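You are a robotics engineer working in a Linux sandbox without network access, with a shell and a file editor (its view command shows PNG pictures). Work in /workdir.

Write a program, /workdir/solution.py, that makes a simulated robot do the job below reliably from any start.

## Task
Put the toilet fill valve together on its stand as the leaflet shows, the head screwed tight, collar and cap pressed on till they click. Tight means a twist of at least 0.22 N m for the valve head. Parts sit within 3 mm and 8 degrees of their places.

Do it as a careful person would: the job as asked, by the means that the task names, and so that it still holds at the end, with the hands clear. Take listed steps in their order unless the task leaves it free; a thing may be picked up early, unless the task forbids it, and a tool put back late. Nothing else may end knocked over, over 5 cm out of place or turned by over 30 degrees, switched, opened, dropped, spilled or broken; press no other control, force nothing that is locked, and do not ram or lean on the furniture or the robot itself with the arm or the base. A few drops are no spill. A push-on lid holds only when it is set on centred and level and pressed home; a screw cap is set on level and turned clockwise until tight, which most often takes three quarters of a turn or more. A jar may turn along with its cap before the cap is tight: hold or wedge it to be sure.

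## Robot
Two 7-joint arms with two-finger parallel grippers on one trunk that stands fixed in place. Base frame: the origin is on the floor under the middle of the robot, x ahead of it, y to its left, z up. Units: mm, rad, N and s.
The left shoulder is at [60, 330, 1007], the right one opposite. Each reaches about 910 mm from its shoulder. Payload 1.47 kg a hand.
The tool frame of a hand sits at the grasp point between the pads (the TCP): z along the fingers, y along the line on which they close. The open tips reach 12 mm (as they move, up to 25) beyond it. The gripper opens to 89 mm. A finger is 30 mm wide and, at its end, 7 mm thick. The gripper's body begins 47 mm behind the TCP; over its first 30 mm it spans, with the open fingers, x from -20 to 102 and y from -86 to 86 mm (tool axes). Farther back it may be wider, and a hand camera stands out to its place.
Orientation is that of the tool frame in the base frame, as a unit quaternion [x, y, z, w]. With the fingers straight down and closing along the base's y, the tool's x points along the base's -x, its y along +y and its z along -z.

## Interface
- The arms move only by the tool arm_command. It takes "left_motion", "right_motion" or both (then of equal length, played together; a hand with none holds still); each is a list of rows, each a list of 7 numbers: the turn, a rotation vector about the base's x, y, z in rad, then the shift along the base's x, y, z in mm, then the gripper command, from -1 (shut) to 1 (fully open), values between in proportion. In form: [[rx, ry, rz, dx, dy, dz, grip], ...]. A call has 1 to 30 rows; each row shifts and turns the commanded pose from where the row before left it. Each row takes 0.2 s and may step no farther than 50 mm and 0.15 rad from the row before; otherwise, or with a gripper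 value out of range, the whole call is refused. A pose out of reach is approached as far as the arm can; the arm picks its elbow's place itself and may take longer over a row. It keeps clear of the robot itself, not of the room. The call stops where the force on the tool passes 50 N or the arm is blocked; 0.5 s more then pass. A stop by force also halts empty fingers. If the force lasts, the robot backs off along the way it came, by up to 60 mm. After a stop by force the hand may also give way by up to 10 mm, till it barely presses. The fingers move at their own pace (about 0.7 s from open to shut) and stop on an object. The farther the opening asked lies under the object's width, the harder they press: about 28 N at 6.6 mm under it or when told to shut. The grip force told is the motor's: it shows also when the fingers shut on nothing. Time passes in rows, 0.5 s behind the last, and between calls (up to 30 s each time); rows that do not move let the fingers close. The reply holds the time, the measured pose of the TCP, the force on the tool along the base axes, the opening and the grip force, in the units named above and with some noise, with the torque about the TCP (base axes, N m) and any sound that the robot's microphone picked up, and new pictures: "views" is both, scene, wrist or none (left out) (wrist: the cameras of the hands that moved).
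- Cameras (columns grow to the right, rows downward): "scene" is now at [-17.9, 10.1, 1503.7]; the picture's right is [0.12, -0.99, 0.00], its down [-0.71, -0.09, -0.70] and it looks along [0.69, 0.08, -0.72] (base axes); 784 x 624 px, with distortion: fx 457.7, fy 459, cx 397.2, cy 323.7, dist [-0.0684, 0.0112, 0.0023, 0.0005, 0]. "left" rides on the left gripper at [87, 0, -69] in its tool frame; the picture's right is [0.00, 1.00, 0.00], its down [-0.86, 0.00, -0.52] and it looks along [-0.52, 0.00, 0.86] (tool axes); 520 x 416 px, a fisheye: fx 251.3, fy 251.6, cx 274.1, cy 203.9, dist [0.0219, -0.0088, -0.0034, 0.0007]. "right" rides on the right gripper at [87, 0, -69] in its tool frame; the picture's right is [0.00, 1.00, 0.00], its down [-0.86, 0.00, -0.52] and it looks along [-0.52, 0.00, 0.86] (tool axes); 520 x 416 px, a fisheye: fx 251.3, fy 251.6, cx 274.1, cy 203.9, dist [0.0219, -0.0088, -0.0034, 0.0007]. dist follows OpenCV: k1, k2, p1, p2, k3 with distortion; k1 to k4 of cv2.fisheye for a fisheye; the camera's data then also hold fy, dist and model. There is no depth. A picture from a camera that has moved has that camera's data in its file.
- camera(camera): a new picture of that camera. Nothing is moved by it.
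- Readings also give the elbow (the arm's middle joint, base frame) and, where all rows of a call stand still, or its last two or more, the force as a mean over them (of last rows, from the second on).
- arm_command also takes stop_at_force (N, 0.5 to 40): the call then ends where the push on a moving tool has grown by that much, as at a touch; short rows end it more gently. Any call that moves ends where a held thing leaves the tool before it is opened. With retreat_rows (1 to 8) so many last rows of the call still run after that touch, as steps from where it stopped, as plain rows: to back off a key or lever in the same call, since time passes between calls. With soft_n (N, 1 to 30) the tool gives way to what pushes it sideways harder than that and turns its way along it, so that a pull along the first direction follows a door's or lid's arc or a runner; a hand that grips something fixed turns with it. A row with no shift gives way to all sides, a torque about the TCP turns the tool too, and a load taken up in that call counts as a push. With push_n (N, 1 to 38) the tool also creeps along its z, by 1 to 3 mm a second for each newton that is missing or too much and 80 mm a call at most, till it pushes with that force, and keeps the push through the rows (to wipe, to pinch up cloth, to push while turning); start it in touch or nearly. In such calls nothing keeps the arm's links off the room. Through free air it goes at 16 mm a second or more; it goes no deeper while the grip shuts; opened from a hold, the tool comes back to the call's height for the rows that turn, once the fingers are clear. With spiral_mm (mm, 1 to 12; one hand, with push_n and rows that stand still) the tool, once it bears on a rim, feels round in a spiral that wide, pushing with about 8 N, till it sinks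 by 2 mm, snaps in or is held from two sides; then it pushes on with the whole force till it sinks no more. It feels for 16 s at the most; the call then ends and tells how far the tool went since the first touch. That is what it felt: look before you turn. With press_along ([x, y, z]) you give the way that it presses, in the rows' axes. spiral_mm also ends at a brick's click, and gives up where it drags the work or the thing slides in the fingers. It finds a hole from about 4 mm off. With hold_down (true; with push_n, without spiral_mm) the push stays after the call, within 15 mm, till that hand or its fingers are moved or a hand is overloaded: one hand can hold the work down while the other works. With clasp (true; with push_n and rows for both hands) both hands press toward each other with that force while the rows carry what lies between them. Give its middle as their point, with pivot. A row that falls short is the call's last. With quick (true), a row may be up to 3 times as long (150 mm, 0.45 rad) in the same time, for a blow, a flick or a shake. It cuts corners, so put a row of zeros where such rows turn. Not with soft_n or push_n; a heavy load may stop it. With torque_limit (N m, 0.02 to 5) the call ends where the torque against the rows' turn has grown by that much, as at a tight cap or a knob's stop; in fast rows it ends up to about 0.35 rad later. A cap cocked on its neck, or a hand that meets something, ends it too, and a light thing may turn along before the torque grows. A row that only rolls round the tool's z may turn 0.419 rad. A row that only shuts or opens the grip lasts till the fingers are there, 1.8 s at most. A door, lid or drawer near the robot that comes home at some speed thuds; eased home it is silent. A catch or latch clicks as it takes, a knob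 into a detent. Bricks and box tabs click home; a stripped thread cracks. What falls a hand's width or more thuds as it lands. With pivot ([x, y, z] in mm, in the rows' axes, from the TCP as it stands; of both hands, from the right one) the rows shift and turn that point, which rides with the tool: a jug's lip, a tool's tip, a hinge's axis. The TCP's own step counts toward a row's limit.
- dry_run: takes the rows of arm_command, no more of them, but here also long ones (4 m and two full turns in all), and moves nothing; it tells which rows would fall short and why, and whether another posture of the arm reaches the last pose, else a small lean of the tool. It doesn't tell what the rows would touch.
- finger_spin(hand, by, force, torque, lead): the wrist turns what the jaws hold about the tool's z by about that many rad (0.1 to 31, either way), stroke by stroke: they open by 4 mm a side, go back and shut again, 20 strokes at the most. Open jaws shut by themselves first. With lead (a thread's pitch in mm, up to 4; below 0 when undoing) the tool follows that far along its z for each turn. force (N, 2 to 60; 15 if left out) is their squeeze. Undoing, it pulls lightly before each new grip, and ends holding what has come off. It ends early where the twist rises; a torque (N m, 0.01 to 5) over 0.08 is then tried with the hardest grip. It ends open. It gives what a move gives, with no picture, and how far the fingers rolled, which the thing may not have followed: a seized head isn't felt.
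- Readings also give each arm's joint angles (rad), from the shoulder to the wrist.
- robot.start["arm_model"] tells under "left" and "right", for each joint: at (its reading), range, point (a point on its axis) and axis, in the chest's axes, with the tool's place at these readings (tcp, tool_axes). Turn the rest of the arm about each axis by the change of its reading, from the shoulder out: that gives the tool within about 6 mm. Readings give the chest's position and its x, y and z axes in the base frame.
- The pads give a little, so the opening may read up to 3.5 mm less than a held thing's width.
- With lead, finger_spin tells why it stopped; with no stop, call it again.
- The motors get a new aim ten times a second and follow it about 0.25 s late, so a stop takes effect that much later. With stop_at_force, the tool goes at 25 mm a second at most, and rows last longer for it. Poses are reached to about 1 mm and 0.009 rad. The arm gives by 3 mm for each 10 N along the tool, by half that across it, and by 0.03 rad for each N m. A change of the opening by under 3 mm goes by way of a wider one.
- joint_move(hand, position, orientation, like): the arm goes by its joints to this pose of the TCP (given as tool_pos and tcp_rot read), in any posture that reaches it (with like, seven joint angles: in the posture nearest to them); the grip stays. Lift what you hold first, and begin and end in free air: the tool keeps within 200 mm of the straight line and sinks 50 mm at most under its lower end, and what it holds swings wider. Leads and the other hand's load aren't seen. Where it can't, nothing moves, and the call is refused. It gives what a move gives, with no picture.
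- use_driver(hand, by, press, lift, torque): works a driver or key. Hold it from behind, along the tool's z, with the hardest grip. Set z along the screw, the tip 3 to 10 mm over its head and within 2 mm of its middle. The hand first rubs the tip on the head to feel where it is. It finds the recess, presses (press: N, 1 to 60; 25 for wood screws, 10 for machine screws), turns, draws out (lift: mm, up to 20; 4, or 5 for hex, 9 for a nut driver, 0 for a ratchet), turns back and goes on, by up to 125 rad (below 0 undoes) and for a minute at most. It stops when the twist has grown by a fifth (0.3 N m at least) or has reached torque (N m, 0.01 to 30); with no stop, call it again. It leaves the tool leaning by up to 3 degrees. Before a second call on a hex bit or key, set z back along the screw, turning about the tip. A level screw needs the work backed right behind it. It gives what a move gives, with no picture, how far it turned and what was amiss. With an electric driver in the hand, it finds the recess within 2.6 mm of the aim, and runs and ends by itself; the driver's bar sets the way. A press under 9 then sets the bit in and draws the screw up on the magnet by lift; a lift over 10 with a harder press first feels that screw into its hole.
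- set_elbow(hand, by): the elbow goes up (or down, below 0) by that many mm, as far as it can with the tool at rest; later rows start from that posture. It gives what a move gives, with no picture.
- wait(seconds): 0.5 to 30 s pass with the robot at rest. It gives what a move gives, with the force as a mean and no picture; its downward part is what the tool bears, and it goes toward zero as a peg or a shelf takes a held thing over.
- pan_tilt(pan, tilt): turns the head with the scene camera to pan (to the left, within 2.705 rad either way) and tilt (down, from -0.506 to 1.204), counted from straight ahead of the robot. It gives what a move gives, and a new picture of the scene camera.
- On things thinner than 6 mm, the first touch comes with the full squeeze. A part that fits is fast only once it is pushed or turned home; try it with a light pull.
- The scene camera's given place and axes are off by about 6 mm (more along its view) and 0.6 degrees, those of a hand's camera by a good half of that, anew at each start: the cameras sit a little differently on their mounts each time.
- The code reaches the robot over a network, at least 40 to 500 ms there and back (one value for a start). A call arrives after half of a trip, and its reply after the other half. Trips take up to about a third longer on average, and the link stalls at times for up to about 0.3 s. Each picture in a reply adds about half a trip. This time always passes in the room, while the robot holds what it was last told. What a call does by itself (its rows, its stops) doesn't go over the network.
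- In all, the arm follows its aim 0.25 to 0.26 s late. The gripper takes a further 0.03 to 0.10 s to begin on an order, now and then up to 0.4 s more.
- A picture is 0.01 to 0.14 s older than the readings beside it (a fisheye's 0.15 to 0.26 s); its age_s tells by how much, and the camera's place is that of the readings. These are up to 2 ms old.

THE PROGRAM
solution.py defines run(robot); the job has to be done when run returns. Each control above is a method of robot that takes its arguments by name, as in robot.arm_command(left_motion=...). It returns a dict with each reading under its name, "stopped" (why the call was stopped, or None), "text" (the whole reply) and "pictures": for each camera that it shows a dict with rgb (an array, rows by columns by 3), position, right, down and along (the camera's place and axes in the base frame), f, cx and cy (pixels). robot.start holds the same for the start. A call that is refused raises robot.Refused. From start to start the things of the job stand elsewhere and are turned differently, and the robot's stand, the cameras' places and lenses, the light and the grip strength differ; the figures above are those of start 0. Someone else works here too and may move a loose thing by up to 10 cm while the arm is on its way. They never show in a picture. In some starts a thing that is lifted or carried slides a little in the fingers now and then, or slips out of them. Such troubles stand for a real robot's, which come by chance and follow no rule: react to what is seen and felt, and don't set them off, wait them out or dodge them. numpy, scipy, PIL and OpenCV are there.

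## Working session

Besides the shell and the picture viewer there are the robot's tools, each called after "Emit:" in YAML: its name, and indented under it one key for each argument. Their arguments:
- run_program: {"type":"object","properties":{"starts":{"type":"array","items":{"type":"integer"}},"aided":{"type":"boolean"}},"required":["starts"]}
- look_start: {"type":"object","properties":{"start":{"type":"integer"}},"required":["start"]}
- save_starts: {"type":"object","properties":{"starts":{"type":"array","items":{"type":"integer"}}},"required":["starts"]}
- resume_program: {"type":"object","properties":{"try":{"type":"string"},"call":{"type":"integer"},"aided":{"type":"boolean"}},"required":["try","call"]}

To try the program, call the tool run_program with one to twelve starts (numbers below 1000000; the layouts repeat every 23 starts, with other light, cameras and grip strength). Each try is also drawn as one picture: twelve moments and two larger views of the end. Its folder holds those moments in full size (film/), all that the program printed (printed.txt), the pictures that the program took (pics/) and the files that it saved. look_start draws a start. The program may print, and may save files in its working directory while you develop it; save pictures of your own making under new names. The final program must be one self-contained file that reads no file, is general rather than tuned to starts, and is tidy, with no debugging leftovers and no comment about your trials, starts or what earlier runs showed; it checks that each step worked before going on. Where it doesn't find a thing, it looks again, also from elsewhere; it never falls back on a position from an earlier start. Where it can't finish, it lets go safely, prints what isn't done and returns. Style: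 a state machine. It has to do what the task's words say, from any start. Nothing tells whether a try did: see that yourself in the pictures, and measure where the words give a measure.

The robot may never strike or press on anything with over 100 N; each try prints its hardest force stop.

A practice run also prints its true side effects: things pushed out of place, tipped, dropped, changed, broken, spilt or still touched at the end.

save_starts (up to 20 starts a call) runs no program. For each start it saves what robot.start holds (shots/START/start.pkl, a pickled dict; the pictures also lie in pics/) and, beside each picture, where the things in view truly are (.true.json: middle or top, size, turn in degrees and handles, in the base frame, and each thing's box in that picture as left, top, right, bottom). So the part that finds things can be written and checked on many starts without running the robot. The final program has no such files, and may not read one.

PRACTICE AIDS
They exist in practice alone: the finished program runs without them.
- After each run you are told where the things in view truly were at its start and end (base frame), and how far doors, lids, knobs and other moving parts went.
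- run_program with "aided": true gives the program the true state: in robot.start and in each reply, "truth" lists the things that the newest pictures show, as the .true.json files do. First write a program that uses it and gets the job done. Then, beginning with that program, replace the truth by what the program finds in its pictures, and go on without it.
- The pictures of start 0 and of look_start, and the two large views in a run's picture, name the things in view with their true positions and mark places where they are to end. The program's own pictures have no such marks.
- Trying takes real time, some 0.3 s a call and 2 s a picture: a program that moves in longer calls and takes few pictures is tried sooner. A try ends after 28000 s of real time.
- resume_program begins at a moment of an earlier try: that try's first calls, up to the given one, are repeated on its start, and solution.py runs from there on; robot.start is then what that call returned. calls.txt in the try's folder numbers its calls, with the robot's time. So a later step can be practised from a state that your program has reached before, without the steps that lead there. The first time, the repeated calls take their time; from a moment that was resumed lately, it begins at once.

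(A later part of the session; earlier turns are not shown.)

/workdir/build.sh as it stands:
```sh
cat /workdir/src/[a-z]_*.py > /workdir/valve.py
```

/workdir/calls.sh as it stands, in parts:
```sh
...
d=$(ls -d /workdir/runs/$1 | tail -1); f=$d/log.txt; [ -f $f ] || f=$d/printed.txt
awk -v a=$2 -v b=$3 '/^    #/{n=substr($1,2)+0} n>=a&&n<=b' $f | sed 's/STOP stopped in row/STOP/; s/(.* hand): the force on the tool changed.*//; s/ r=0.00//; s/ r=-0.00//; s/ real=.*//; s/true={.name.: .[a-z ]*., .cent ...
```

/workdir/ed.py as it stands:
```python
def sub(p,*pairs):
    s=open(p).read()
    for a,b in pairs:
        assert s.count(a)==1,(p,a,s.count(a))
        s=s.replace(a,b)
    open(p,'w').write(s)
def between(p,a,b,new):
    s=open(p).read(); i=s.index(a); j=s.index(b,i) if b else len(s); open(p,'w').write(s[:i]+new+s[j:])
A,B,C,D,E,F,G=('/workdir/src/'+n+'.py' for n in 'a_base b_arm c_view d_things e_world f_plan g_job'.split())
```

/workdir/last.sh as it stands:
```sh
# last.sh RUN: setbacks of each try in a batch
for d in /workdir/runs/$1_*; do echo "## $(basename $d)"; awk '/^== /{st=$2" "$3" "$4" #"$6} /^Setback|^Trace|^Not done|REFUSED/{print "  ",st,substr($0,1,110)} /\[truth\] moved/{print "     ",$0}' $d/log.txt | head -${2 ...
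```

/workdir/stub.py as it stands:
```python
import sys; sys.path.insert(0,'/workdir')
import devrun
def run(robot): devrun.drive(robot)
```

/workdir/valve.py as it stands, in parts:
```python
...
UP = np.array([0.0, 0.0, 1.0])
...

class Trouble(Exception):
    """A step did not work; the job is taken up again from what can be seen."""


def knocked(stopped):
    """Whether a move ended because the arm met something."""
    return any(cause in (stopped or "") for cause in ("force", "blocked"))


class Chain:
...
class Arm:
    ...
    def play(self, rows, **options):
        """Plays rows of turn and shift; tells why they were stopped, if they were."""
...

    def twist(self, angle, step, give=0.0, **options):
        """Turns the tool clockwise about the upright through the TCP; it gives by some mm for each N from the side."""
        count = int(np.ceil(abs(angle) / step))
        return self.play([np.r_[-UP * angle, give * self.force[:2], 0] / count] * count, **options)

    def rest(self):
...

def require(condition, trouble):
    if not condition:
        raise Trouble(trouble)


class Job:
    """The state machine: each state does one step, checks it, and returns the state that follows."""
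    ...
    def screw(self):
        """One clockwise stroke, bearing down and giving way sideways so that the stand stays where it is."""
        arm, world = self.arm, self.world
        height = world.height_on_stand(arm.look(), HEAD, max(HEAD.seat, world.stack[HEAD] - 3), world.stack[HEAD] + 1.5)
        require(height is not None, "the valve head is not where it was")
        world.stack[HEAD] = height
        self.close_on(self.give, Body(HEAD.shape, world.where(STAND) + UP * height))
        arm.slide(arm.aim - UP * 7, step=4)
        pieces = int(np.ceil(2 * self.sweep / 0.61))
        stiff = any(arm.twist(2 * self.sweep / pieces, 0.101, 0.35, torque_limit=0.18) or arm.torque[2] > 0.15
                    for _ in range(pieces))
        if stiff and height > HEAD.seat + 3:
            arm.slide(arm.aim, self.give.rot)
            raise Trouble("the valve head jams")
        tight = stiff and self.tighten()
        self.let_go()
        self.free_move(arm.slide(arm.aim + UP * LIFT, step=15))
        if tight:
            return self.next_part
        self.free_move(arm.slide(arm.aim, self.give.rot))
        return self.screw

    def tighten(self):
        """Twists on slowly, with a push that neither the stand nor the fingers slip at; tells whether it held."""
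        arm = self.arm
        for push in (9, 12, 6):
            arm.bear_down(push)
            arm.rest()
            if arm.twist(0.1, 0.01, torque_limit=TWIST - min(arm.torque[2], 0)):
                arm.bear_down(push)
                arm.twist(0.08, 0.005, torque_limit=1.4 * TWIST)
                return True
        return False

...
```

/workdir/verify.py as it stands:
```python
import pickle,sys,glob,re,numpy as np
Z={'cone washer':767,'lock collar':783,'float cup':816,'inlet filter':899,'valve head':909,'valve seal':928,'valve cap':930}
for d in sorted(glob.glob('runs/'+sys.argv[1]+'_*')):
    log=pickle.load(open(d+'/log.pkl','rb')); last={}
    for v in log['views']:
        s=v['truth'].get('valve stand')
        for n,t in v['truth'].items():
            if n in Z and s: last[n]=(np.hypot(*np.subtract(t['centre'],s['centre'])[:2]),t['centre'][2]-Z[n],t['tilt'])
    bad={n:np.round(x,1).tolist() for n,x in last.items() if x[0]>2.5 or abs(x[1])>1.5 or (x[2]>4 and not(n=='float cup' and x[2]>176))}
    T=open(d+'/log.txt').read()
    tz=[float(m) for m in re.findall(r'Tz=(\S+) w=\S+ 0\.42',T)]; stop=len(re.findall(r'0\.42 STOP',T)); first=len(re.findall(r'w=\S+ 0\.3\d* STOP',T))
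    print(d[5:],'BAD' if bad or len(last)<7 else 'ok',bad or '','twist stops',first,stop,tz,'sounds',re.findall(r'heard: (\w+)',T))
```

View /workdir/runs/042_start200/film.png

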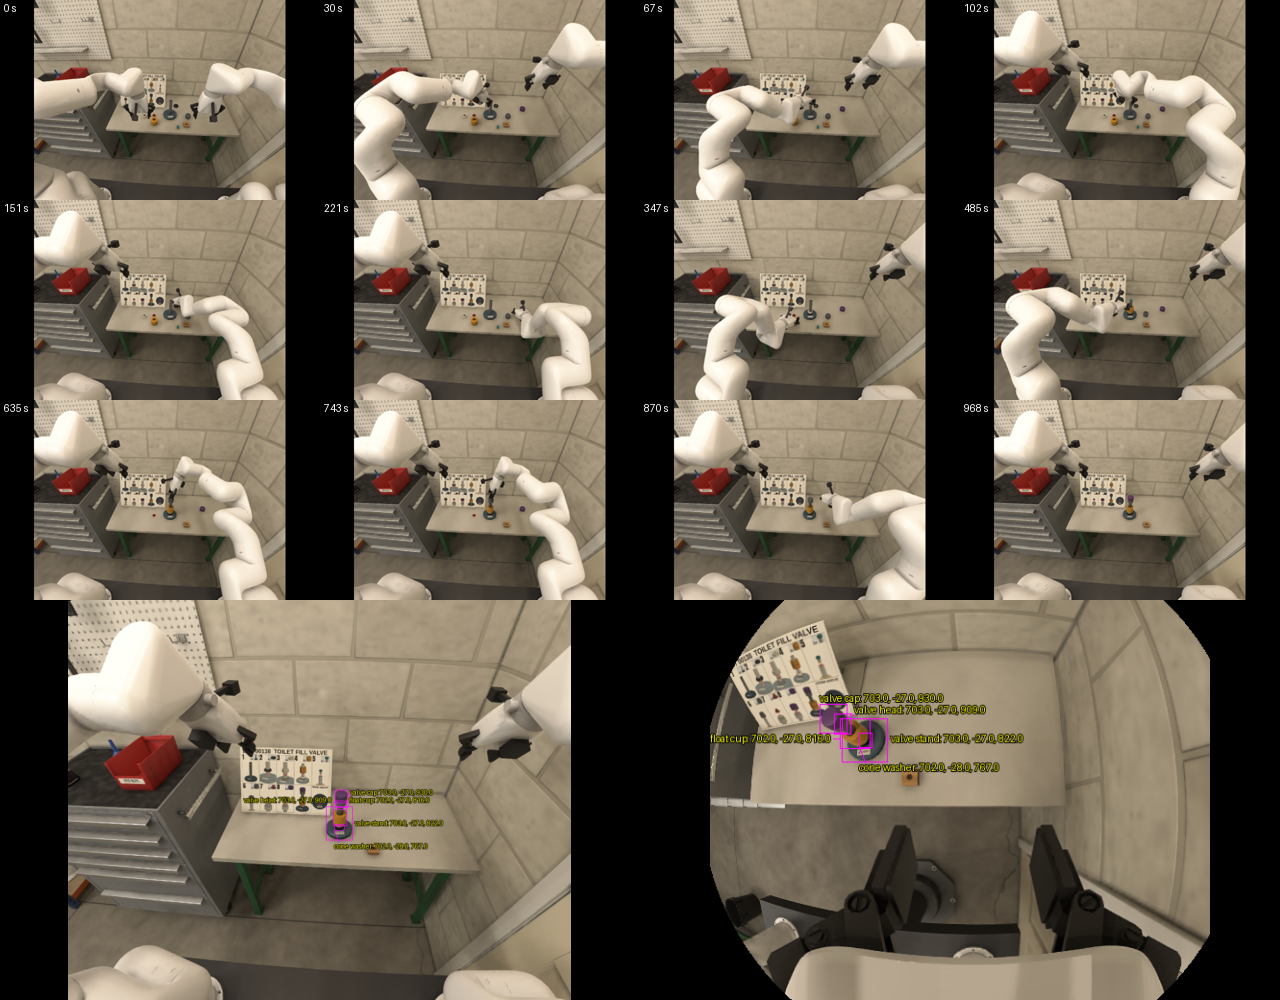

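```bash
cd /workdir; export OMP_NUM_THREADS=1; python3 verify.py 041; grep -h -B7 -A3 "0\.42" runs/041_start86/log.txt | cut -c1-230; grep -ho "STOP .*" runs/04[01]_*/log.txt | sed 's/row [0-9]*/row N/; s/left\|right/X/g' | cut -c1-80 | sort | uniq -c; ls runs/042_start200/pics | tail -8; cat mont.py
```

```text
041_start80 ok  twist stops 1 0 [0.4] sounds ['snap', 'snap']
041_start81 ok  twist stops 1 0 [0.41] sounds ['snap', 'snap']
041_start82 ok  twist stops 1 0 [0.37] sounds ['snap', 'snap']
041_start83 ok  twist stops 1 0 [0.31] sounds ['snap', 'snap']
041_start84 ok  twist stops 1 1 [0.0] sounds ['snap', 'thud', 'snap']
041_start85 ok  twist stops 1 0 [0.25] sounds ['snap', 'snap']
041_start86 ok  twist stops 1 1 [0.02] sounds ['snap', 'snap']
041_start87 ok  twist stops 1 0 [0.33] sounds ['snap', 'snap']
041_start88 ok  twist stops 1 1 [0.0] sounds ['snap', 'snap']
041_start89 ok  twist stops 1 1 [-0.01] sounds ['snap', 'snap']
041_start90 ok  twist stops 1 0 [0.33] sounds ['snap', 'snap']
041_start91 ok  twist stops 1 0 [0.39] sounds ['snap', 'snap']
    #270 538 r a d=[0. 0. 0.] r=0.00 p=[696.6, -14.0, 930.6] F=[2.93, 0.92, 0.13] Tz=0.04 w=46.8  
    #271 539 r a d=[ 0.  0. -7.] r=0.00 p=[696.7, -14.0, 930.6] F=[1.1, 0.9, 7.9] Tz=0.0 w=46.8  
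    #272 542 r a d=[0.4 0.3 0. ] r=-0.55 p=[697.0, -14.0, 930.4] F=[-1.6, -2.2, 5.9] Tz=0.01 w=46.8 0.18  
    #273 544 r a d=[-0.6 -0.8  0. ] r=-0.55 p=[697.1, -14.3, 930.1] F=[1.8, -0.7, 6.8] Tz=0.04 w=46.8 0.18  
    #274 546 r a d=[ 0.6 -0.2  0. ] r=-0.55 p=[697.1, -14.5, 929.9] F=[-1.1, -2.2, 7.4] Tz=0.01 w=46.8 0.18  
    #275 548 r a d=[-0.4 -0.8  0. ] r=-0.55 p=[697.0, -14.8, 929.7] F=[2.1, -0.7, 6.6] Tz=0.04 w=46.8 0.18  
    #276 549 r a d=[ 0.9 -0.4  6.1] r=0.00 p=[697.1, -14.8, 929.7] F=[2.6, 0.2, 1.6] Tz=-0.02 w=46.8  
    #277 551 r a d=[0. 0. 0.] r=0.00 p=[696.6, -14.9, 929.3] F=[0.95, 0.25, 0.42] Tz=0.01 w=60.7  
    #278 552 r a d=[ 0.  0. 45.] r=0.00 p=[696.4, -14.5, 972.7] F=[-0.5, 0.3, -0.7] Tz=0.02 w=60.7  
    #279 557 r a d=[0. 0. 0.] r=2.20 p=[696.1, -15.3, 974.1] F=[0.4, 0.6, 0.4] Tz=-0.01 w=60.7  
== screw [valve head] call 279 t=557 real=434 cpu=40
--
    #354 698 r w d=[0 0 0] r=0.00 p=[695.7, -14.7, 927.7] F=[-0.11, 0.29, -0.13] Tz=-0.01 w=46.6  
    #355 699 r a d=[-0.   0.1 -8. ] r=0.00 p=[695.7, -14.6, 927.7] F=[-5.0, -2.2, 9.8] Tz=-0.02 w=46.6  
    #356 700 r w d=[0 0 0] r=0.00 p=[695.7, -14.6, 927.7] F=[-4.95, -1.76, 9.71] Tz=-0.03 w=46.6  
    #357 702 r a d=[-1.7 -0.6  0.6] r=0.00 p=[695.7, -14.7, 927.7] F=[1.8, 0.5, 8.2] Tz=-0.01 w=46.6  
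    #358 703 r w d=[0 0 0] r=0.00 p=[695.6, -14.7, 927.7] F=[0.72, -0.32, 7.27] Tz=-0.02 w=46.6  
    #359 704 r a d=[ 0.3 -0.1 -1.6] r=0.00 p=[695.7, -14.6, 927.7] F=[-2.9, -0.6, 10.4] Tz=0.0 w=46.6  
    #360 706 r w d=[0 0 0] r=0.00 p=[695.7, -14.6, 927.7] F=[-2.81, -1.26, 10.06] Tz=0.02 w=46.6  
    #361 712 r a d=[0. 0. 0.] r=-0.08 p=[695.9, -14.5, 927.6] F=[-0.1, 0.6, 0.6] Tz=0.02 w=46.6 0.42 STOP stopped in row 14 (right hand): the torque grew by the amount asked; t 
    #362 713 r a d=[0. 0. 0.] r=0.00 p=[695.9, -14.5, 927.6] F=[-0.24, 0.24, -0.14] Tz=-0.01 w=46.6  
    #363 714 r a d=[0. 0. 0.] r=0.00 p=[695.9, -14.5, 927.6] F=[-0.37, 0.26, 0.2] Tz=0.0 w=60.5  
    #364 716 r a d=[ 0.  0. 45.] r=0.00 p=[696.7, -15.4, 973.5] F=[0.8, -0.6, 0.5] Tz=0.02 w=60.5  
     14 STOP stopped in row N (X hand): the force on the tool changed by as mu 
    117 STOP stopped in row N (X hand): the force on the tool changed by as muc 
     85 STOP stopped in row N (X hand): the force on the tool changed by as much 
      1 STOP stopped in row N (X hand): the held thing X the tool; the comm 
      2 STOP stopped in row N (X hand): the held thing X the tool; the comma 
      1 STOP stopped in row N (X hand): the held thing X the tool; the comman 
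      6 STOP stopped in row N (X hand): the torque grew by the amount asked; t 
     32 STOP stopped in row N (X hand): the torque grew by the amount asked; th 
     19 STOP stopped in row N (X hand): the torque grew by the amount asked; the 
517_right.json
517_right.png
523_right.json
523_right.png
532_right.json
532_right.png
555_right.json
555_right.png
import sys
from PIL import Image
def mont(files,out,cols=3,scale=1,rot=False,crop=None):
    ims=[Image.open(f).convert('RGB') for f in files]
    if crop: ims=[i.crop(crop) for i in ims]
    if rot: ims=[i.rotate(180) for i in ims]
    ims=[i.resize((int(i.width*scale),int(i.height*scale)),Image.LANCZOS) for i in ims]
    w=max(i.width for i in ims);h=max(i.height for i in ims)
    W=Image.new('RGB',(w*cols,h*((len(ims)+cols-1)//cols)))
    for k,i in enumerate(ims): W.paste(i,((k%cols)*w,(k//cols)*h))
    W.save(out)
```

```bash
cd /workdir; export OMP_NUM_THREADS=1; python3 - <<'EOF'
from ed import *
sub(B,
('''class Trouble(Exception):
    """A step did not work; the job is taken up again from what can be seen."""

''','''class Trouble(Exception):
    """A step did not work; the job is taken up again from what can be seen."""


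def require(condition, trouble):
    if not condition:
        raise Trouble(trouble)

''') if False else
('''    def twist(self, angle, step, give=0.0, **options):
        """Turns the tool clockwise about the upright through the TCP; it gives by some mm for each N from the side."""
        count = int(np.ceil(abs(angle) / step))
        return self.play([np.r_[-UP * angle, give * self.force[:2], 0] / count] * count, **options)
''','''    def twist(self, angle, step, limit, give=0.0):
        """Turns the tool clockwise about the upright through the TCP; tells whether the torque grew by the limit.

        It gives way by some mm for each N from the side.
        """
        count = int(np.ceil(angle / step))
        stopped = self.play([np.r_[-UP * angle, give * self.force[:2], 0] / count] * count, torque_limit=limit)
        require(not stopped or "torque" in stopped, f"the {self.side} hand could not turn on: {stopped}")
        return bool(stopped)
'''))
sub(B,('''def knocked(stopped):''','''def require(condition, trouble):
    if not condition:
        raise Trouble(trouble)


def knocked(stopped):''')) if 'def knocked' in open(B).read() else sub(A,('''def knocked(stopped):''','''def require(condition, trouble):
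    if not condition:
        raise Trouble(trouble)


def knocked(stopped):'''))
sub(G,('''def require(condition, trouble):
    if not condition:
        raise Trouble(trouble)


''',''),
('''        stiff = any(arm.twist(2 * self.sweep / pieces, 0.101, 0.35, torque_limit=0.18) or arm.torque[2] > 0.15
''','''        stiff = any(arm.twist(2 * self.sweep / pieces, 0.101, limit=0.18, give=0.35) or arm.torque[2] > 0.15
'''),
('arm.twist(0.1, 0.01, torque_limit=','arm.twist(0.1, 0.01, limit='),
('arm.twist(0.08, 0.005, torque_limit=','arm.twist(0.08, 0.005, limit='))
EOF
sh build.sh; python3 -c "import valve"; grep -n "def require" -B3 -A5 valve.py; grep -ho "STOP .*" runs/041_start86/log.txt | sort | uniq -c | head; ls runs/042_start200/pics | awk -F_ '{print $1}' | uniq | tr '\n' ' '; cat runs/042_start200/pics/555_right.json
```

```text
56-    """A step did not work; the job is taken up again from what can be seen."""
57-
58-
59:def require(condition, trouble):
60-    if not condition:
61-        raise Trouble(trouble)
62-
63-
64-def knocked(stopped):
      1 STOP stopped in row 14 (right hand): the torque grew by the amount asked; t 
      1 STOP stopped in row 3 (right hand): the torque grew by the amount asked; th 
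      1 STOP stopped in row 4 (right hand): the force on the tool changed by as muc 
      1 STOP stopped in row 5 (right hand): the force on the tool changed by as muc 
      2 STOP stopped in row 6 (right hand): the force on the tool changed by as muc 
      1 STOP stopped in row 6 (right hand): the torque grew by the amount asked; th 
      1 STOP stopped in row 7 (left hand): the force on the tool changed by as much 
      3 STOP stopped in row 8 (left hand): the force on the tool changed by as much 
000 007 012 016 020 024 028 031 038 045 052 056 060 064 068 072 076 080 086 093 105 113 118 124 135 151 156 162 173 188 193 199 209 222 227 232 242 254 260 266 283 285 292 297 308 322 329 345 360 375 391 407 423 439 478 483 494 496 511 517 523 532 555 {"position": [582.8, -84.3, 1087.0], "right": [0.4277, -0.9039, -0.0031], "down": [-0.7665, -0.3608, -0.5313], "along": [0.479, 0.2296, -0.8472], "f": 251.3, "cx": 274.1, "cy": 203.9, "fy": 251.6, "dist": [0.0219, -0.0088, -0.0034, 0.0007], "model": "fisheye", "age_s": 0.217}
```

```bash
cd /workdir; cp stub.py solution.py
```

```text
(no output)
```

Emit:
run_program:
  starts: [304,305,306,307,308,309,310,311,312,313,314,315]
  aided: true

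```text
start 304: the program ran to its end; ended at 640 s after 409 calls; force stops 0; side effects: none; picture: runs/043_start304/film.png
truly, at the start (base frame, mm): valve stand middle [662.0, -14.0, 822.0], turned -175.0 degrees; cone washer middle [633.0, 304.0, 747.0], turned 98.0 degrees; float cup middle [658.0, 145.0, 765.0], turned 167.0 degrees; inlet filter middle [754.0, -69.0, 755.0], turned -120.0 degrees; valve seal middle [698.0, -122.0, 749.0], turned 92.0 degrees; lock collar middle [560.0, -14.0, 748.0], turned -95.0 degrees; valve head middle [697.0, -271.0, 757.0], turned 5.0 degrees; valve cap middle [637.0, -189.0, 754.0], turned -151.0 degrees; filter holder middle [595.0, -115.0, 748.0], turned -90.0 degrees
truly, at the end (base frame, mm): valve stand middle [661.0, -14.0, 822.0], turned -176.0 degrees; cone washer middle [662.0, -15.0, 767.0], turned 71.0 degrees; float cup middle [661.0, -15.0, 816.0], turned 156.0 degrees; valve head middle [661.0, -14.0, 909.0], turned 8.0 degrees; valve cap middle [661.0, -14.0, 930.0], turned -136.0 degrees
{'The fill valve is put together.': 1}

start 305: the program ran to its end; ended at 750 s after 437 calls; force stops 0; side effects: none; picture: runs/043_start305/film.png
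truly, at the start (base frame, mm): valve stand middle [699.0, -78.0, 822.0], turned -171.0 degrees; cone washer middle [834.0, -61.0, 747.0], turned -150.0 degrees; float cup middle [685.0, 187.0, 765.0], turned -147.0 degrees; inlet filter middle [565.0, 86.0, 755.0], turned -29.0 degrees; valve seal middle [588.0, -78.0, 749.0], turned -31.0 degrees; lock collar middle [570.0, 252.0, 748.0], turned 160.0 degrees; valve head middle [552.0, -244.0, 757.0], turned 69.0 degrees; valve cap middle [737.0, -359.0, 754.0], turned 72.0 degrees; filter holder middle [595.0, -165.0, 748.0], turned -90.0 degrees
truly, at the end (base frame, mm): valve stand middle [700.0, -78.0, 822.0], turned -171.0 degrees; cone washer middle [700.0, -78.0, 767.0], turned 178.0 degrees; float cup middle [699.0, -78.0, 816.0], turned -165.0 degrees; valve seal middle [699.0, -77.0, 928.0], turned -36.0 degrees; lock collar middle [700.0, -78.0, 783.0], turned 132.0 degrees; valve head middle [700.0, -78.0, 909.0], turned 63.0 degrees; valve cap middle [700.0, -78.0, 930.0], turned 97.0 degrees
{'The fill valve is put together.': 1}

start 306: the program ran to its end; ended at 697 s after 427 calls; force stops 0; side effects: none; picture: runs/043_start306/film.png
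truly, at the start (base frame, mm): valve stand middle [704.0, 74.0, 822.0], turned -84.0 degrees; cone washer middle [597.0, 47.0, 747.0], turned 95.0 degrees; float cup middle [638.0, 212.0, 765.0], turned -87.0 degrees; inlet filter middle [669.0, -170.0, 755.0], turned 89.0 degrees; valve seal middle [552.0, 222.0, 749.0], turned 35.0 degrees; lock collar middle [549.0, 117.0, 748.0], turned -108.0 degrees; valve head middle [719.0, -280.0, 757.0], turned -128.0 degrees; valve cap middle [876.0, -90.0, 754.0], turned -175.0 degrees; filter holder middle [595.0, -65.0, 748.0], turned -90.0 degrees
truly, at the end (base frame, mm): valve stand middle [706.0, 75.0, 822.0], turned -85.0 degrees; cone washer middle [706.0, 75.0, 767.0], turned 101.0 degrees; float cup middle [706.0, 75.0, 816.0], turned -99.0 degrees; valve seal middle [706.0, 76.0, 928.0], turned 25.0 degrees; valve head middle [706.0, 75.0, 909.0], turned -133.0 degrees; valve cap middle [706.0, 75.0, 930.0], turned -159.0 degrees
{'The fill valve is put together.': 1}

start 307: the program ran to its end; ended at 838 s after 475 calls; force stops 0; side effects: none; picture: runs/043_start307/film.png
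truly, at the start (base frame, mm): valve stand middle [699.0, 62.0, 822.0], turned -93.0 degrees; cone washer middle [700.0, 191.0, 747.0], turned 49.0 degrees; float cup middle [736.0, -115.0, 765.0], turned 1.0 degrees; inlet filter middle [627.0, 164.0, 755.0], turned -126.0 degrees; valve seal middle [594.0, 26.0, 749.0], turned -32.0 degrees; lock collar middle [698.0, 272.0, 748.0], turned -48.0 degrees; valve head middle [638.0, -208.0, 757.0], turned -94.0 degrees; valve cap middle [840.0, -160.0, 754.0], turned 20.0 degrees; filter holder middle [595.0, -65.0, 748.0], turned -90.0 degrees
truly, at the end (base frame, mm): valve stand middle [698.0, 62.0, 822.0], turned -95.0 degrees; cone washer middle [699.0, 62.0, 767.0], turned 38.0 degrees; float cup middle [698.0, 63.0, 816.0], turned 10.0 degrees; valve seal middle [698.0, 62.0, 928.0], turned -25.0 degrees; valve head middle [698.0, 62.0, 909.0], turned -95.0 degrees; valve cap middle [698.0, 62.0, 930.0], turned 40.0 degrees
{'The fill valve is put together.': 1}

start 308: the program ran to its end; ended at 720 s after 427 calls; force stops 0; side effects: none; picture: runs/043_start308/film.png
truly, at the start (base frame, mm): valve stand middle [713.0, 64.0, 822.0], turned -180.0 degrees; cone washer middle [603.0, 94.0, 747.0], turned 19.0 degrees; float cup middle [654.0, 186.0, 765.0], turned -108.0 degrees; inlet filter middle [546.0, -171.0, 755.0], turned -117.0 degrees; valve seal middle [719.0, -169.0, 749.0], turned -162.0 degrees; lock collar middle [573.0, 234.0, 748.0], turned -146.0 degrees; valve head middle [730.0, -58.0, 757.0], turned 28.0 degrees; valve cap middle [632.0, -186.0, 754.0], turned -63.0 degrees; filter holder middle [595.0, -65.0, 748.0], turned -90.0 degrees
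truly, at the end (base frame, mm): valve stand middle [713.0, 63.0, 822.0], turned 179.0 degrees; cone washer middle [713.0, 63.0, 767.0], turned 12.0 degrees; float cup middle [713.0, 63.0, 816.0], turned -119.0 degrees; lock collar middle [713.0, 63.0, 783.0], turned -164.0 degrees; valve head middle [713.0, 63.0, 909.0], turned 18.0 degrees; valve cap middle [713.0, 63.0, 930.0], turned -43.0 degrees
{'The fill valve is put together.': 1}

start 309: the program ran to its end; ended at 744 s after 419 calls; force stops 0; side effects: none; picture: runs/043_start309/film.png
truly, at the start (base frame, mm): valve stand middle [576.0, -226.0, 822.0], turned 113.0 degrees; cone washer middle [691.0, 359.0, 747.0], turned 47.0 degrees; float cup middle [645.0, 164.0, 765.0], turned 22.0 degrees; inlet filter middle [715.0, -75.0, 755.0], turned 166.0 degrees; valve seal middle [538.0, -25.0, 749.0], turned 12.0 degrees; lock collar middle [579.0, 47.0, 748.0], turned -151.0 degrees; valve head middle [684.0, 62.0, 757.0], turned -37.0 degrees; valve cap middle [815.0, -102.0, 754.0], turned -117.0 degrees; filter holder middle [595.0, -65.0, 748.0], turned -90.0 degrees
truly, at the end (base frame, mm): valve stand middle [576.0, -226.0, 822.0], turned 112.0 degrees; cone washer middle [576.0, -226.0, 767.0], turned -2.0 degrees; float cup middle [576.0, -225.0, 816.0], turned -10.0 degrees; lock collar middle [576.0, -226.0, 783.0], turned -171.0 degrees; valve head middle [576.0, -226.0, 909.0], turned -80.0 degrees; valve cap middle [576.0, -226.0, 930.0], turned -134.0 degrees
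{'The fill valve is put together.': 1}

start 310: the program ran to its end; ended at 731 s after 429 calls; force stops 0; side effects: none; picture: runs/043_start310/film.png
truly, at the start (base frame, mm): valve stand middle [671.0, -56.0, 822.0], turned -91.0 degrees; cone washer middle [656.0, 290.0, 747.0], turned 123.0 degrees; float cup middle [679.0, 80.0, 765.0], turned 131.0 degrees; inlet filter middle [635.0, -194.0, 755.0], turned 24.0 degrees; valve seal middle [771.0, -107.0, 749.0], turned 142.0 degrees; lock collar middle [612.0, 192.0, 748.0], turned -93.0 degrees; valve head middle [556.0, -7.0, 757.0], turned -171.0 degrees; valve cap middle [734.0, -349.0, 754.0], turned 104.0 degrees; filter holder middle [608.0, -213.0, 748.0], turned -72.0 degrees
truly, at the end (base frame, mm): valve stand middle [673.0, -53.0, 822.0], turned -93.0 degrees; cone washer middle [673.0, -53.0, 767.0], turned 75.0 degrees; float cup middle [673.0, -54.0, 816.0], turned 118.0 degrees; valve head middle [673.0, -53.0, 909.0], turned 170.0 degrees; valve cap middle [673.0, -53.0, 930.0], turned 130.0 degrees
{'The fill valve is put together.': 1}

start 311: the program ran to its end; ended at 732 s after 438 calls; force stops 0; side effects: none; picture: runs/043_start311/film.png
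truly, at the start (base frame, mm): valve stand middle [670.0, -154.0, 822.0], turned -91.0 degrees; cone washer middle [821.0, -185.0, 747.0], turned 128.0 degrees; float cup middle [692.0, 86.0, 765.0], turned 165.0 degrees; inlet filter middle [689.0, -425.0, 755.0], turned 151.0 degrees; valve seal middle [566.0, -123.0, 749.0], turned 43.0 degrees; lock collar middle [712.0, -8.0, 748.0], turned 96.0 degrees; valve head middle [605.0, -5.0, 757.0], turned 62.0 degrees; valve cap middle [796.0, -387.0, 754.0], turned -176.0 degrees; filter holder middle [595.0, -265.0, 748.0], turned -90.0 degrees
truly, at the end (base frame, mm): valve stand middle [670.0, -154.0, 822.0], turned -92.0 degrees; cone washer middle [670.0, -153.0, 767.0], turned 107.0 degrees; float cup middle [670.0, -153.0, 816.0], turned 147.0 degrees; inlet filter middle [670.0, -154.0, 899.0], turned 175.0 degrees; valve seal middle [670.0, -155.0, 928.0], turned 37.0 degrees; lock collar middle [670.0, -154.0, 783.0], turned 70.0 degrees; valve head middle [670.0, -154.0, 909.0], turned 28.0 degrees; valve cap middle [670.0, -154.0, 930.0], turned -154.0 degrees
{'The fill valve is put together.': 1}

start 312: the program ran to its end; ended at 758 s after 430 calls; force stops 0; side effects: none; picture: runs/043_start312/film.png
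truly, at the start (base frame, mm): valve stand middle [704.0, -84.0, 822.0], turned -84.0 degrees; cone washer middle [677.0, 274.0, 747.0], turned 57.0 degrees; float cup middle [688.0, 164.0, 765.0], turned -81.0 degrees; inlet filter middle [571.0, -103.0, 755.0], turned 81.0 degrees; valve seal middle [566.0, -16.0, 749.0], turned -107.0 degrees; lock collar middle [604.0, 59.0, 748.0], turned 140.0 degrees; valve head middle [658.0, -247.0, 757.0], turned -98.0 degrees; valve cap middle [736.0, -237.0, 754.0], turned 89.0 degrees; filter holder middle [595.0, -165.0, 748.0], turned -90.0 degrees
truly, at the end (base frame, mm): valve stand middle [703.0, -82.0, 822.0], turned -85.0 degrees; cone washer middle [703.0, -82.0, 767.0], turned 27.0 degrees; float cup middle [702.0, -83.0, 816.0], turned -101.0 degrees; inlet filter middle [704.0, -83.0, 899.0], turned 86.0 degrees; valve seal middle [703.0, -83.0, 928.0], turned -118.0 degrees; lock collar middle [703.0, -82.0, 783.0], turned 132.0 degrees; valve head middle [703.0, -82.0, 909.0], turned -104.0 degrees; valve cap middle [703.0, -82.0, 930.0], turned 102.0 degrees
{'The fill valve is put together.': 1}

start 313: the program ran to its end; ended at 1010 s after 522 calls; force stops 0; side effects: none; picture: runs/043_start313/film.png
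truly, at the start (base frame, mm): valve stand middle [561.0, -445.0, 822.0], turned 127.0 degrees; cone washer middle [615.0, -344.0, 747.0], turned 117.0 degrees; float cup middle [613.0, -167.0, 765.0], turned -7.0 degrees; inlet filter middle [693.0, -304.0, 755.0], turned 144.0 degrees; valve seal middle [410.0, -661.0, 749.0], turned 5.0 degrees; lock collar middle [695.0, -216.0, 748.0], turned 160.0 degrees; valve head middle [370.0, -562.0, 757.0], turned 76.0 degrees; valve cap middle [258.0, -596.0, 754.0], turned 118.0 degrees; filter holder middle [410.0, -431.0, 748.0], turned -135.0 degrees
truly, at the end (base frame, mm): valve stand middle [561.0, -445.0, 822.0], turned 126.0 degrees; cone washer middle [561.0, -444.0, 767.0], turned 121.0 degrees; float cup middle [561.0, -445.0, 816.0], turned -37.0 degrees; valve seal middle [562.0, -444.0, 928.0], turned 36.0 degrees; valve head middle [561.0, -445.0, 909.0], turned 83.0 degrees; valve cap middle [561.0, -445.0, 930.0], turned 180.0 degrees
{'Setback: the lock collar is not in the fingers as it should ': 1, 'Setback: the right arm was stopped: stopped in row 5 (right ': 1, 'The fill valve is put together.': 1}

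start 314: the program ran to its end; ended at 870 s after 477 calls; force stops 0; side effects: none; picture: runs/043_start314/film.png
truly, at the start (base frame, mm): valve stand middle [654.0, 73.0, 822.0], turned -12.0 degrees; cone washer middle [701.0, 333.0, 747.0], turned 178.0 degrees; float cup middle [657.0, 204.0, 765.0], turned 98.0 degrees; inlet filter middle [690.0, -30.0, 755.0], turned -174.0 degrees; valve seal middle [746.0, -49.0, 749.0], turned 55.0 degrees; lock collar middle [579.0, 315.0, 748.0], turned 109.0 degrees; valve head middle [665.0, -131.0, 757.0], turned 104.0 degrees; valve cap middle [699.0, -236.0, 754.0], turned -107.0 degrees; filter holder middle [595.0, -65.0, 748.0], turned -90.0 degrees; leaflet middle [860.0, 337.0, 873.0], turned -95.0 degrees
truly, at the end (base frame, mm): valve stand middle [654.0, 72.0, 822.0], turned -13.0 degrees; cone washer middle [654.0, 72.0, 767.0], turned 153.0 degrees; float cup middle [653.0, 73.0, 816.0], turned 84.0 degrees; valve seal middle [654.0, 72.0, 928.0], turned 68.0 degrees; valve head middle [654.0, 72.0, 909.0], turned 99.0 degrees; valve cap middle [654.0, 72.0, 930.0], turned -82.0 degrees
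{'The fill valve is put together.': 1}

start 315: the program ran to its end; ended at 791 s after 472 calls; force stops 0; side effects: none; picture: runs/043_start315/film.png
truly, at the start (base frame, mm): valve stand middle [701.0, -31.0, 822.0], turned -83.0 degrees; cone washer middle [817.0, -87.0, 747.0], turned 23.0 degrees; float cup middle [601.0, 95.0, 765.0], turned 90.0 degrees; inlet filter middle [561.0, -94.0, 755.0], turned -25.0 degrees; valve seal middle [685.0, 107.0, 749.0], turned -67.0 degrees; lock collar middle [671.0, 186.0, 748.0], turned -153.0 degrees; valve head middle [682.0, -185.0, 757.0], turned -89.0 degrees; valve cap middle [783.0, -329.0, 754.0], turned -113.0 degrees; filter holder middle [595.0, -165.0, 748.0], turned -90.0 degrees
truly, at the end (base frame, mm): valve stand middle [702.0, -28.0, 822.0], turned -90.0 degrees; cone washer middle [702.0, -28.0, 767.0], turned 49.0 degrees; float cup middle [701.0, -28.0, 816.0], turned 77.0 degrees; lock collar middle [702.0, -28.0, 783.0], turned -174.0 degrees; valve head middle [702.0, -28.0, 909.0], turned -105.0 degrees; valve cap middle [702.0, -28.0, 930.0], turned -87.0 degrees
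{'Setback: the right arm was stopped: stopped in row 16 (right': 1, 'The fill valve is put together.': 1}
```

```bash
cd /workdir; export OMP_NUM_THREADS=1; python3 verify.py 043; sh last.sh 043 | grep -v "^      *\[truth\] moved.*\(767.0\|783.0\|816.0\)" | cut -c1-170
```

```text
043_start304 ok  twist stops 1 0 [0.39] sounds ['thud', 'snap', 'snap']
043_start305 ok  twist stops 1 0 [0.28] sounds ['snap', 'snap']
043_start306 ok  twist stops 1 0 [0.15] sounds ['snap', 'snap']
043_start307 ok  twist stops 1 0 [0.3] sounds ['snap', 'snap']
043_start308 ok  twist stops 1 1 [-0.01] sounds ['snap', 'snap']
043_start309 ok  twist stops 1 0 [0.2] sounds ['snap', 'snap']
043_start310 ok  twist stops 1 1 [0.0] sounds ['snap', 'snap']
043_start311 ok  twist stops 1 0 [0.27] sounds ['snap', 'snap']
043_start312 ok  twist stops 1 1 [-0.08] sounds ['snap', 'snap']
043_start313 ok  twist stops 1 0 [0.28] sounds ['snap', 'snap']
043_start314 ok  twist stops 1 1 [0.0] sounds ['snap', 'snap']
043_start315 ok  twist stops 1 0 [0.33] sounds ['thud', 'snap', 'snap']
## 043_start304
## 043_start305
## 043_start306
## 043_start307
## 043_start308
## 043_start309
## 043_start310
            [truth] moved valve seal [771.0, -107.0, 749.0] -> [799.0, -168.0, 749.0] tilt 0
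## 043_start311
## 043_start312
## 043_start313
   set_down [lock collar] #105 Setback: the lock collar is not in the fingers as it should be.
            [truth] moved lock collar [598.0, -279.0, 808.0] -> [601.0, -283.0, 748.0] tilt 0
   grasp [valve cap] #439 Setback: the right arm was stopped: stopped in row 5 (right hand): the held thing left the tool; the commanded
            [truth] moved valve cap [258.0, -596.0, 754.0] -> [266.0, -599.0, 754.0] tilt 0
## 043_start314
## 043_start315
   set_down [cone washer] #76 Setback: the right arm was stopped: stopped in row 16 (right hand): the held thing left the tool; the commande
            [truth] moved cone washer [817.0, -87.0, 747.0] -> [578.0, -28.0, 747.0] tilt 0
            [truth] moved valve stand [700.0, -32.0, 822.0] -> [702.0, -28.0, 822.0] tilt 0
```

```bash
cd /workdir; for s in 306 309; do echo "## $s"; grep -B22 -A2 "w=[0-9.]* 0\.42" runs/043_start$s/log.txt | sed 's/STOP stopped in row/STOP/; s/(.* hand)//; s/  */ /g' | cut -c1-150; done; echo; grep -B8 -A4 thud runs/043_start304/log.txt | sed 's/STOP stopped in row/STOP/; s/(.* hand)//; s/  */ /g' | cut -c1-170
```

```text
## 306
 #326 540 l a d=[-0.2 0.9 -1. ] r=0.00 p=[705.1, 74.5, 926.2] F=[-1.1, 0.6, -0.7] Tz=0.0 w=60.2 
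 #327 542 l a d=[0. 0. 0.] r=0.00 p=[704.8, 74.5, 926.3] F=[-0.43, 0.15, 0.31] Tz=0.01 w=46.4 
 #328 543 l a d=[ 0. 0. -7.] r=0.00 p=[704.8, 74.5, 926.3] F=[-1.7, -1.0, 9.0] Tz=0.03 w=46.4 
 #329 545 l a d=[-0.6 -0.4 0. ] r=-0.56 p=[704.9, 74.4, 926.1] F=[-1.4, 2.5, 8.2] Tz=-0.01 w=46.4 0.18 
 #330 547 l a d=[-0.5 0.9 0. ] r=-0.56 p=[704.8, 74.3, 925.9] F=[0.4, 1.9, 9.0] Tz=0.05 w=46.4 0.18 
 #331 548 l a d=[0.1 0.7 0. ] r=-0.56 p=[704.8, 74.2, 925.7] F=[2.8, 0.3, 8.5] Tz=0.0 w=46.4 0.18 
 #332 550 l a d=[1. 0.1 0. ] r=-0.56 p=[704.6, 74.2, 925.5] F=[-1.2, -0.9, 7.2] Tz=0.02 w=46.4 0.18 
 #333 552 l a d=[-0.4 -0.3 0. ] r=-0.56 p=[704.3, 74.4, 925.2] F=[0.1, -0.6, -0.2] Tz=-0.14 w=46.4 0.18 STOP 5 : the torque grew by the amount asked; 
 #334 553 l w d=[0 0 0] r=0.00 p=[704.3, 74.4, 925.2] F=[-0.33, 1.01, 0.53] Tz=-0.07 w=46.4 
 #335 554 l a d=[-0.1 0.4 -7.6] r=0.00 p=[704.3, 74.5, 925.2] F=[-3.8, 3.0, 10.3] Tz=-0.05 w=46.4 
 #336 555 l w d=[0 0 0] r=0.00 p=[704.3, 74.5, 925.2] F=[-4.01, 2.42, 9.61] Tz=-0.05 w=46.4 
 #337 556 l a d=[-1.4 0.8 0.5] r=0.00 p=[704.3, 74.5, 925.2] F=[0.3, 0.0, 7.5] Tz=-0.07 w=46.4 
 #338 557 l w d=[0 0 0] r=0.00 p=[704.3, 74.5, 925.2] F=[0.4, -0.33, 7.49] Tz=-0.05 w=46.4 
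 #339 558 l w d=[0 0 0] r=0.00 p=[704.3, 74.5, 925.2] F=[0.42, -0.01, 7.48] Tz=-0.05 w=46.4 
 #340 561 l a d=[0. 0. 0.] r=-0.10 p=[704.2, 74.6, 925.1] F=[0.5, 0.0, 0.0] Tz=-0.08 w=46.4 0.35 STOP 5 : the torque grew by the amount asked; the 
 #341 562 l w d=[0 0 0] r=0.00 p=[704.2, 74.6, 925.1] F=[0.33, 0.01, -0.39] Tz=-0.07 w=46.4 
 #342 563 l a d=[ 0.1 0. -8. ] r=0.00 p=[704.3, 74.6, 925.1] F=[-4.0, 2.7, 10.0] Tz=-0.08 w=46.4 
 #343 564 l w d=[0 0 0] r=0.00 p=[704.3, 74.6, 925.1] F=[-3.82, 3.33, 10.01] Tz=-0.05 w=46.4 
 #344 565 l a d=[-1.3 1.2 0.9] r=0.00 p=[704.1, 74.6, 925.1] F=[4.3, -2.2, 7.6] Tz=-0.07 w=46.4 
 #345 566 l w d=[0 0 0] r=0.00 p=[704.1, 74.6, 925.1] F=[3.42, -1.84, 7.17] Tz=-0.09 w=46.4 
 #346 567 l a d=[ 1.2 -0.6 -1.6] r=0.00 p=[704.2, 74.6, 925.1] F=[0.2, -0.6, 9.5] Tz=-0.04 w=46.4 
 #347 568 l w d=[0 0 0] r=0.00 p=[704.2, 74.6, 925.1] F=[0.12, -0.82, 9.95] Tz=-0.01 w=46.4 
 #348 573 l a d=[0. 0. 0.] r=-0.08 p=[705.3, 74.9, 924.5] F=[-5.2, 1.2, 9.6] Tz=0.15 w=46.4 0.42 
 #349 574 l a d=[ 1.1 -0.2 8.1] r=0.00 p=[705.5, 75.0, 924.5] F=[-4.1, 1.0, 1.3] Tz=0.07 w=46.4 
 #350 575 l a d=[0. 0. 0.] r=0.00 p=[705.4, 75.0, 924.6] F=[-0.2, 0.26, -0.07] Tz=0.01 w=60.2 
## 309
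 #319 582 r a d=[-1.4 0.3 0. ] r=-0.60 p=[575.6, -225.8, 921.5] F=[1.0, 1.0, 0.5] Tz=-0.11 w=46.4 0.18 STOP 6 : the torque grew by the amount asked; t
 #320 584 r w d=[0 0 0] r=0.00 p=[575.6, -225.8, 921.5] F=[0.4, 0.24, -0.1] Tz=-0.08 w=46.4 
 #321 584 r a d=[ 0.1 0.1 -8. ] r=0.00 p=[575.6, -225.9, 921.5] F=[-7.3, -0.2, 12.9] Tz=-0.07 w=46.4 
 #322 586 r w d=[0 0 0] r=0.00 p=[575.7, -225.9, 921.4] F=[-7.17, -0.3, 13.13] Tz=-0.02 w=46.4 
 #323 587 r a d=[-2.5 -0.1 3.7] r=0.00 p=[575.6, -225.9, 921.4] F=[0.2, -0.4, 6.6] Tz=0.02 w=46.4 
 #324 588 r w d=[0 0 0] r=0.00 p=[575.6, -225.9, 921.4] F=[0.46, -0.27, 6.71] Tz=-0.03 w=46.4 
 #325 589 r a d=[ 0.2 -0.1 -2.1] r=0.00 p=[575.6, -225.9, 921.4] F=[-0.2, 1.5, 7.9] Tz=-0.03 w=46.4 
 #326 590 r w d=[0 0 0] r=0.00 p=[575.6, -225.9, 921.4] F=[-0.33, 0.69, 8.51] Tz=-0.02 w=46.4 
 #327 592 r w d=[0 0 0] r=0.00 p=[575.6, -225.9, 921.4] F=[-0.27, 0.62, 8.3] Tz=-0.06 w=46.4 
 #328 595 r a d=[0. 0. 0.] r=-0.10 p=[575.6, -225.9, 921.3] F=[0.8, -0.7, 0.7] Tz=0.0 w=46.4 0.36 STOP 7 : the torque grew by the amount asked; th 
 #329 596 r w d=[0 0 0] r=0.00 p=[575.6, -225.9, 921.3] F=[0.22, -0.16, 0.29] Tz=0.02 w=46.4 
 #330 597 r a d=[ 0.1 -0.1 -7.8] r=0.00 p=[575.8, -225.9, 921.3] F=[-8.6, -1.9, 13.4] Tz=-0.02 w=46.4 
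 #331 598 r w d=[0 0 0] r=0.00 p=[575.8, -225.9, 921.3] F=[-8.94, -1.7, 13.39] Tz=0.01 w=46.4 
 #332 599 r a d=[-3.1 -0.6 4. ] r=0.00 p=[575.6, -225.9, 921.3] F=[4.4, 1.5, 4.2] Tz=-0.01 w=46.4 
 #333 601 r w d=[0 0 0] r=0.00 p=[575.6, -225.9, 921.2] F=[4.47, 1.78, 3.45] Tz=-0.03 w=46.4 
 #334 602 r a d=[ 1.6 0.6 -5. ] r=0.00 p=[575.7, -225.9, 921.2] F=[-7.6, -1.2, 14.1] Tz=-0.02 w=46.4 
 #335 603 r w d=[0 0 0] r=0.00 p=[575.7, -225.9, 921.2] F=[-7.6, -1.92, 14.7] Tz=0.0 w=46.4 
 #336 604 r a d=[-2.7 -0.7 5.1] r=0.00 p=[575.1, -226.1, 921.4] F=[4.3, 2.4, 3.3] Tz=-0.05 w=46.4 
 #337 605 r w d=[0 0 0] r=0.00 p=[575.0, -226.3, 921.5] F=[5.99, 1.94, 3.27] Tz=0.0 w=46.4 
 #338 606 r a d=[ 2.1 0.7 -5.2] r=0.00 p=[575.5, -226.1, 921.3] F=[-2.1, -1.2, 12.2] Tz=-0.02 w=46.4 
 #339 607 r w d=[0 0 0] r=0.00 p=[575.5, -226.1, 921.3] F=[-1.63, -0.71, 12.07] Tz=0.02 w=46.4 
 #340 608 r a d=[-0.6 -0.2 2.8] r=0.00 p=[575.5, -226.0, 921.4] F=[-0.4, -0.3, 7.2] Tz=-0.02 w=46.4 
 #341 614 r a d=[0. 0. 0.] r=-0.08 p=[574.9, -226.3, 921.2] F=[3.6, -0.9, 5.2] Tz=0.2 w=46.4 0.42 
 #342 616 r a d=[ 1.9 -0.1 6. ] r=0.00 p=[575.0, -226.3, 921.2] F=[1.3, 0.4, -0.1] Tz=0.18 w=46.4 
 #343 618 r a d=[0. 0. 0.] r=0.00 p=[575.0, -226.2, 922.2] F=[0.08, 0.24, -0.62] Tz=0.02 w=59.7 

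 #77 129 r a d=[-0.3 1. -0.1] r=0.00 p=[650.7, -20.4, 933.6] F=[0.0, -0.5, 0.2] Tz=0.01 w=42.9 
 #78 130 r a d=[-0.2 0.4 0.2] r=0.00 p=[650.6, -20.4, 933.5] F=[0.1, 0.4, 0.4] Tz=-0.02 w=42.9 
 #79 132 r a d=[ 0. 0. -9.] r=0.00 p=[650.2, -20.1, 924.4] F=[0.4, -0.4, -0.2] Tz=-0.02 w=42.9 4 
== lower [cone washer] call 79 t=132 real=197 cpu=27
 #80 134 r a d=[ 0. 0. -133.1] r=0.00 p=[650.1, -20.2, 900.7] F=[1.5, 0.8, -1.1] Tz=0.03 w=42.9 8 STOP 7 : the force on the tool changed by as muc 
 #81 137 r a d=[ 0. 0. -44.8] r=0.00 p=[650.1, -19.9, 883.8] F=[1.1, 0.2, -0.9] Tz=-0.07 w=42.9 4 STOP 14 : the force on the tool changed by as mu 
== release [cone washer] call 81 t=137 real=201 cpu=27
 #82 138 r a d=[0. 0. 0.] r=0.00 p=[650.1, -19.9, 884.2] F=[0.3, -0.06, -0.48] Tz=-0.02 w=42.9 
 #83 140 r a d=[0. 0. 0.] r=0.00 p=[650.1, -19.9, 884.2] F=[0.16, 0.19, 0.08] Tz=0.02 w=57.7 heard: thud 
 #84 142 r a d=[ 0. 0. 76.5] r=0.00 p=[649.9, -19.9, 960.2] F=[0.4, 0.6, -0.1] Tz=0.05 w=57.7 
 #85 143 r a d=[-87.3 -46.4 -10. ] r=0.00 p=[562.3, -66.6, 952.3] F=[-0.2, -0.1, -0.2] Tz=0.0 w=57.7 
== inspect [cone washer] call 85 t=143 real=205 cpu=27
 #86 144 r w d=[0 0 0] r=0.00 p=[562.3, -66.7, 951.4] F=[0.07, 0.1, 0.18] Tz=-0.03 w=57.7 
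```

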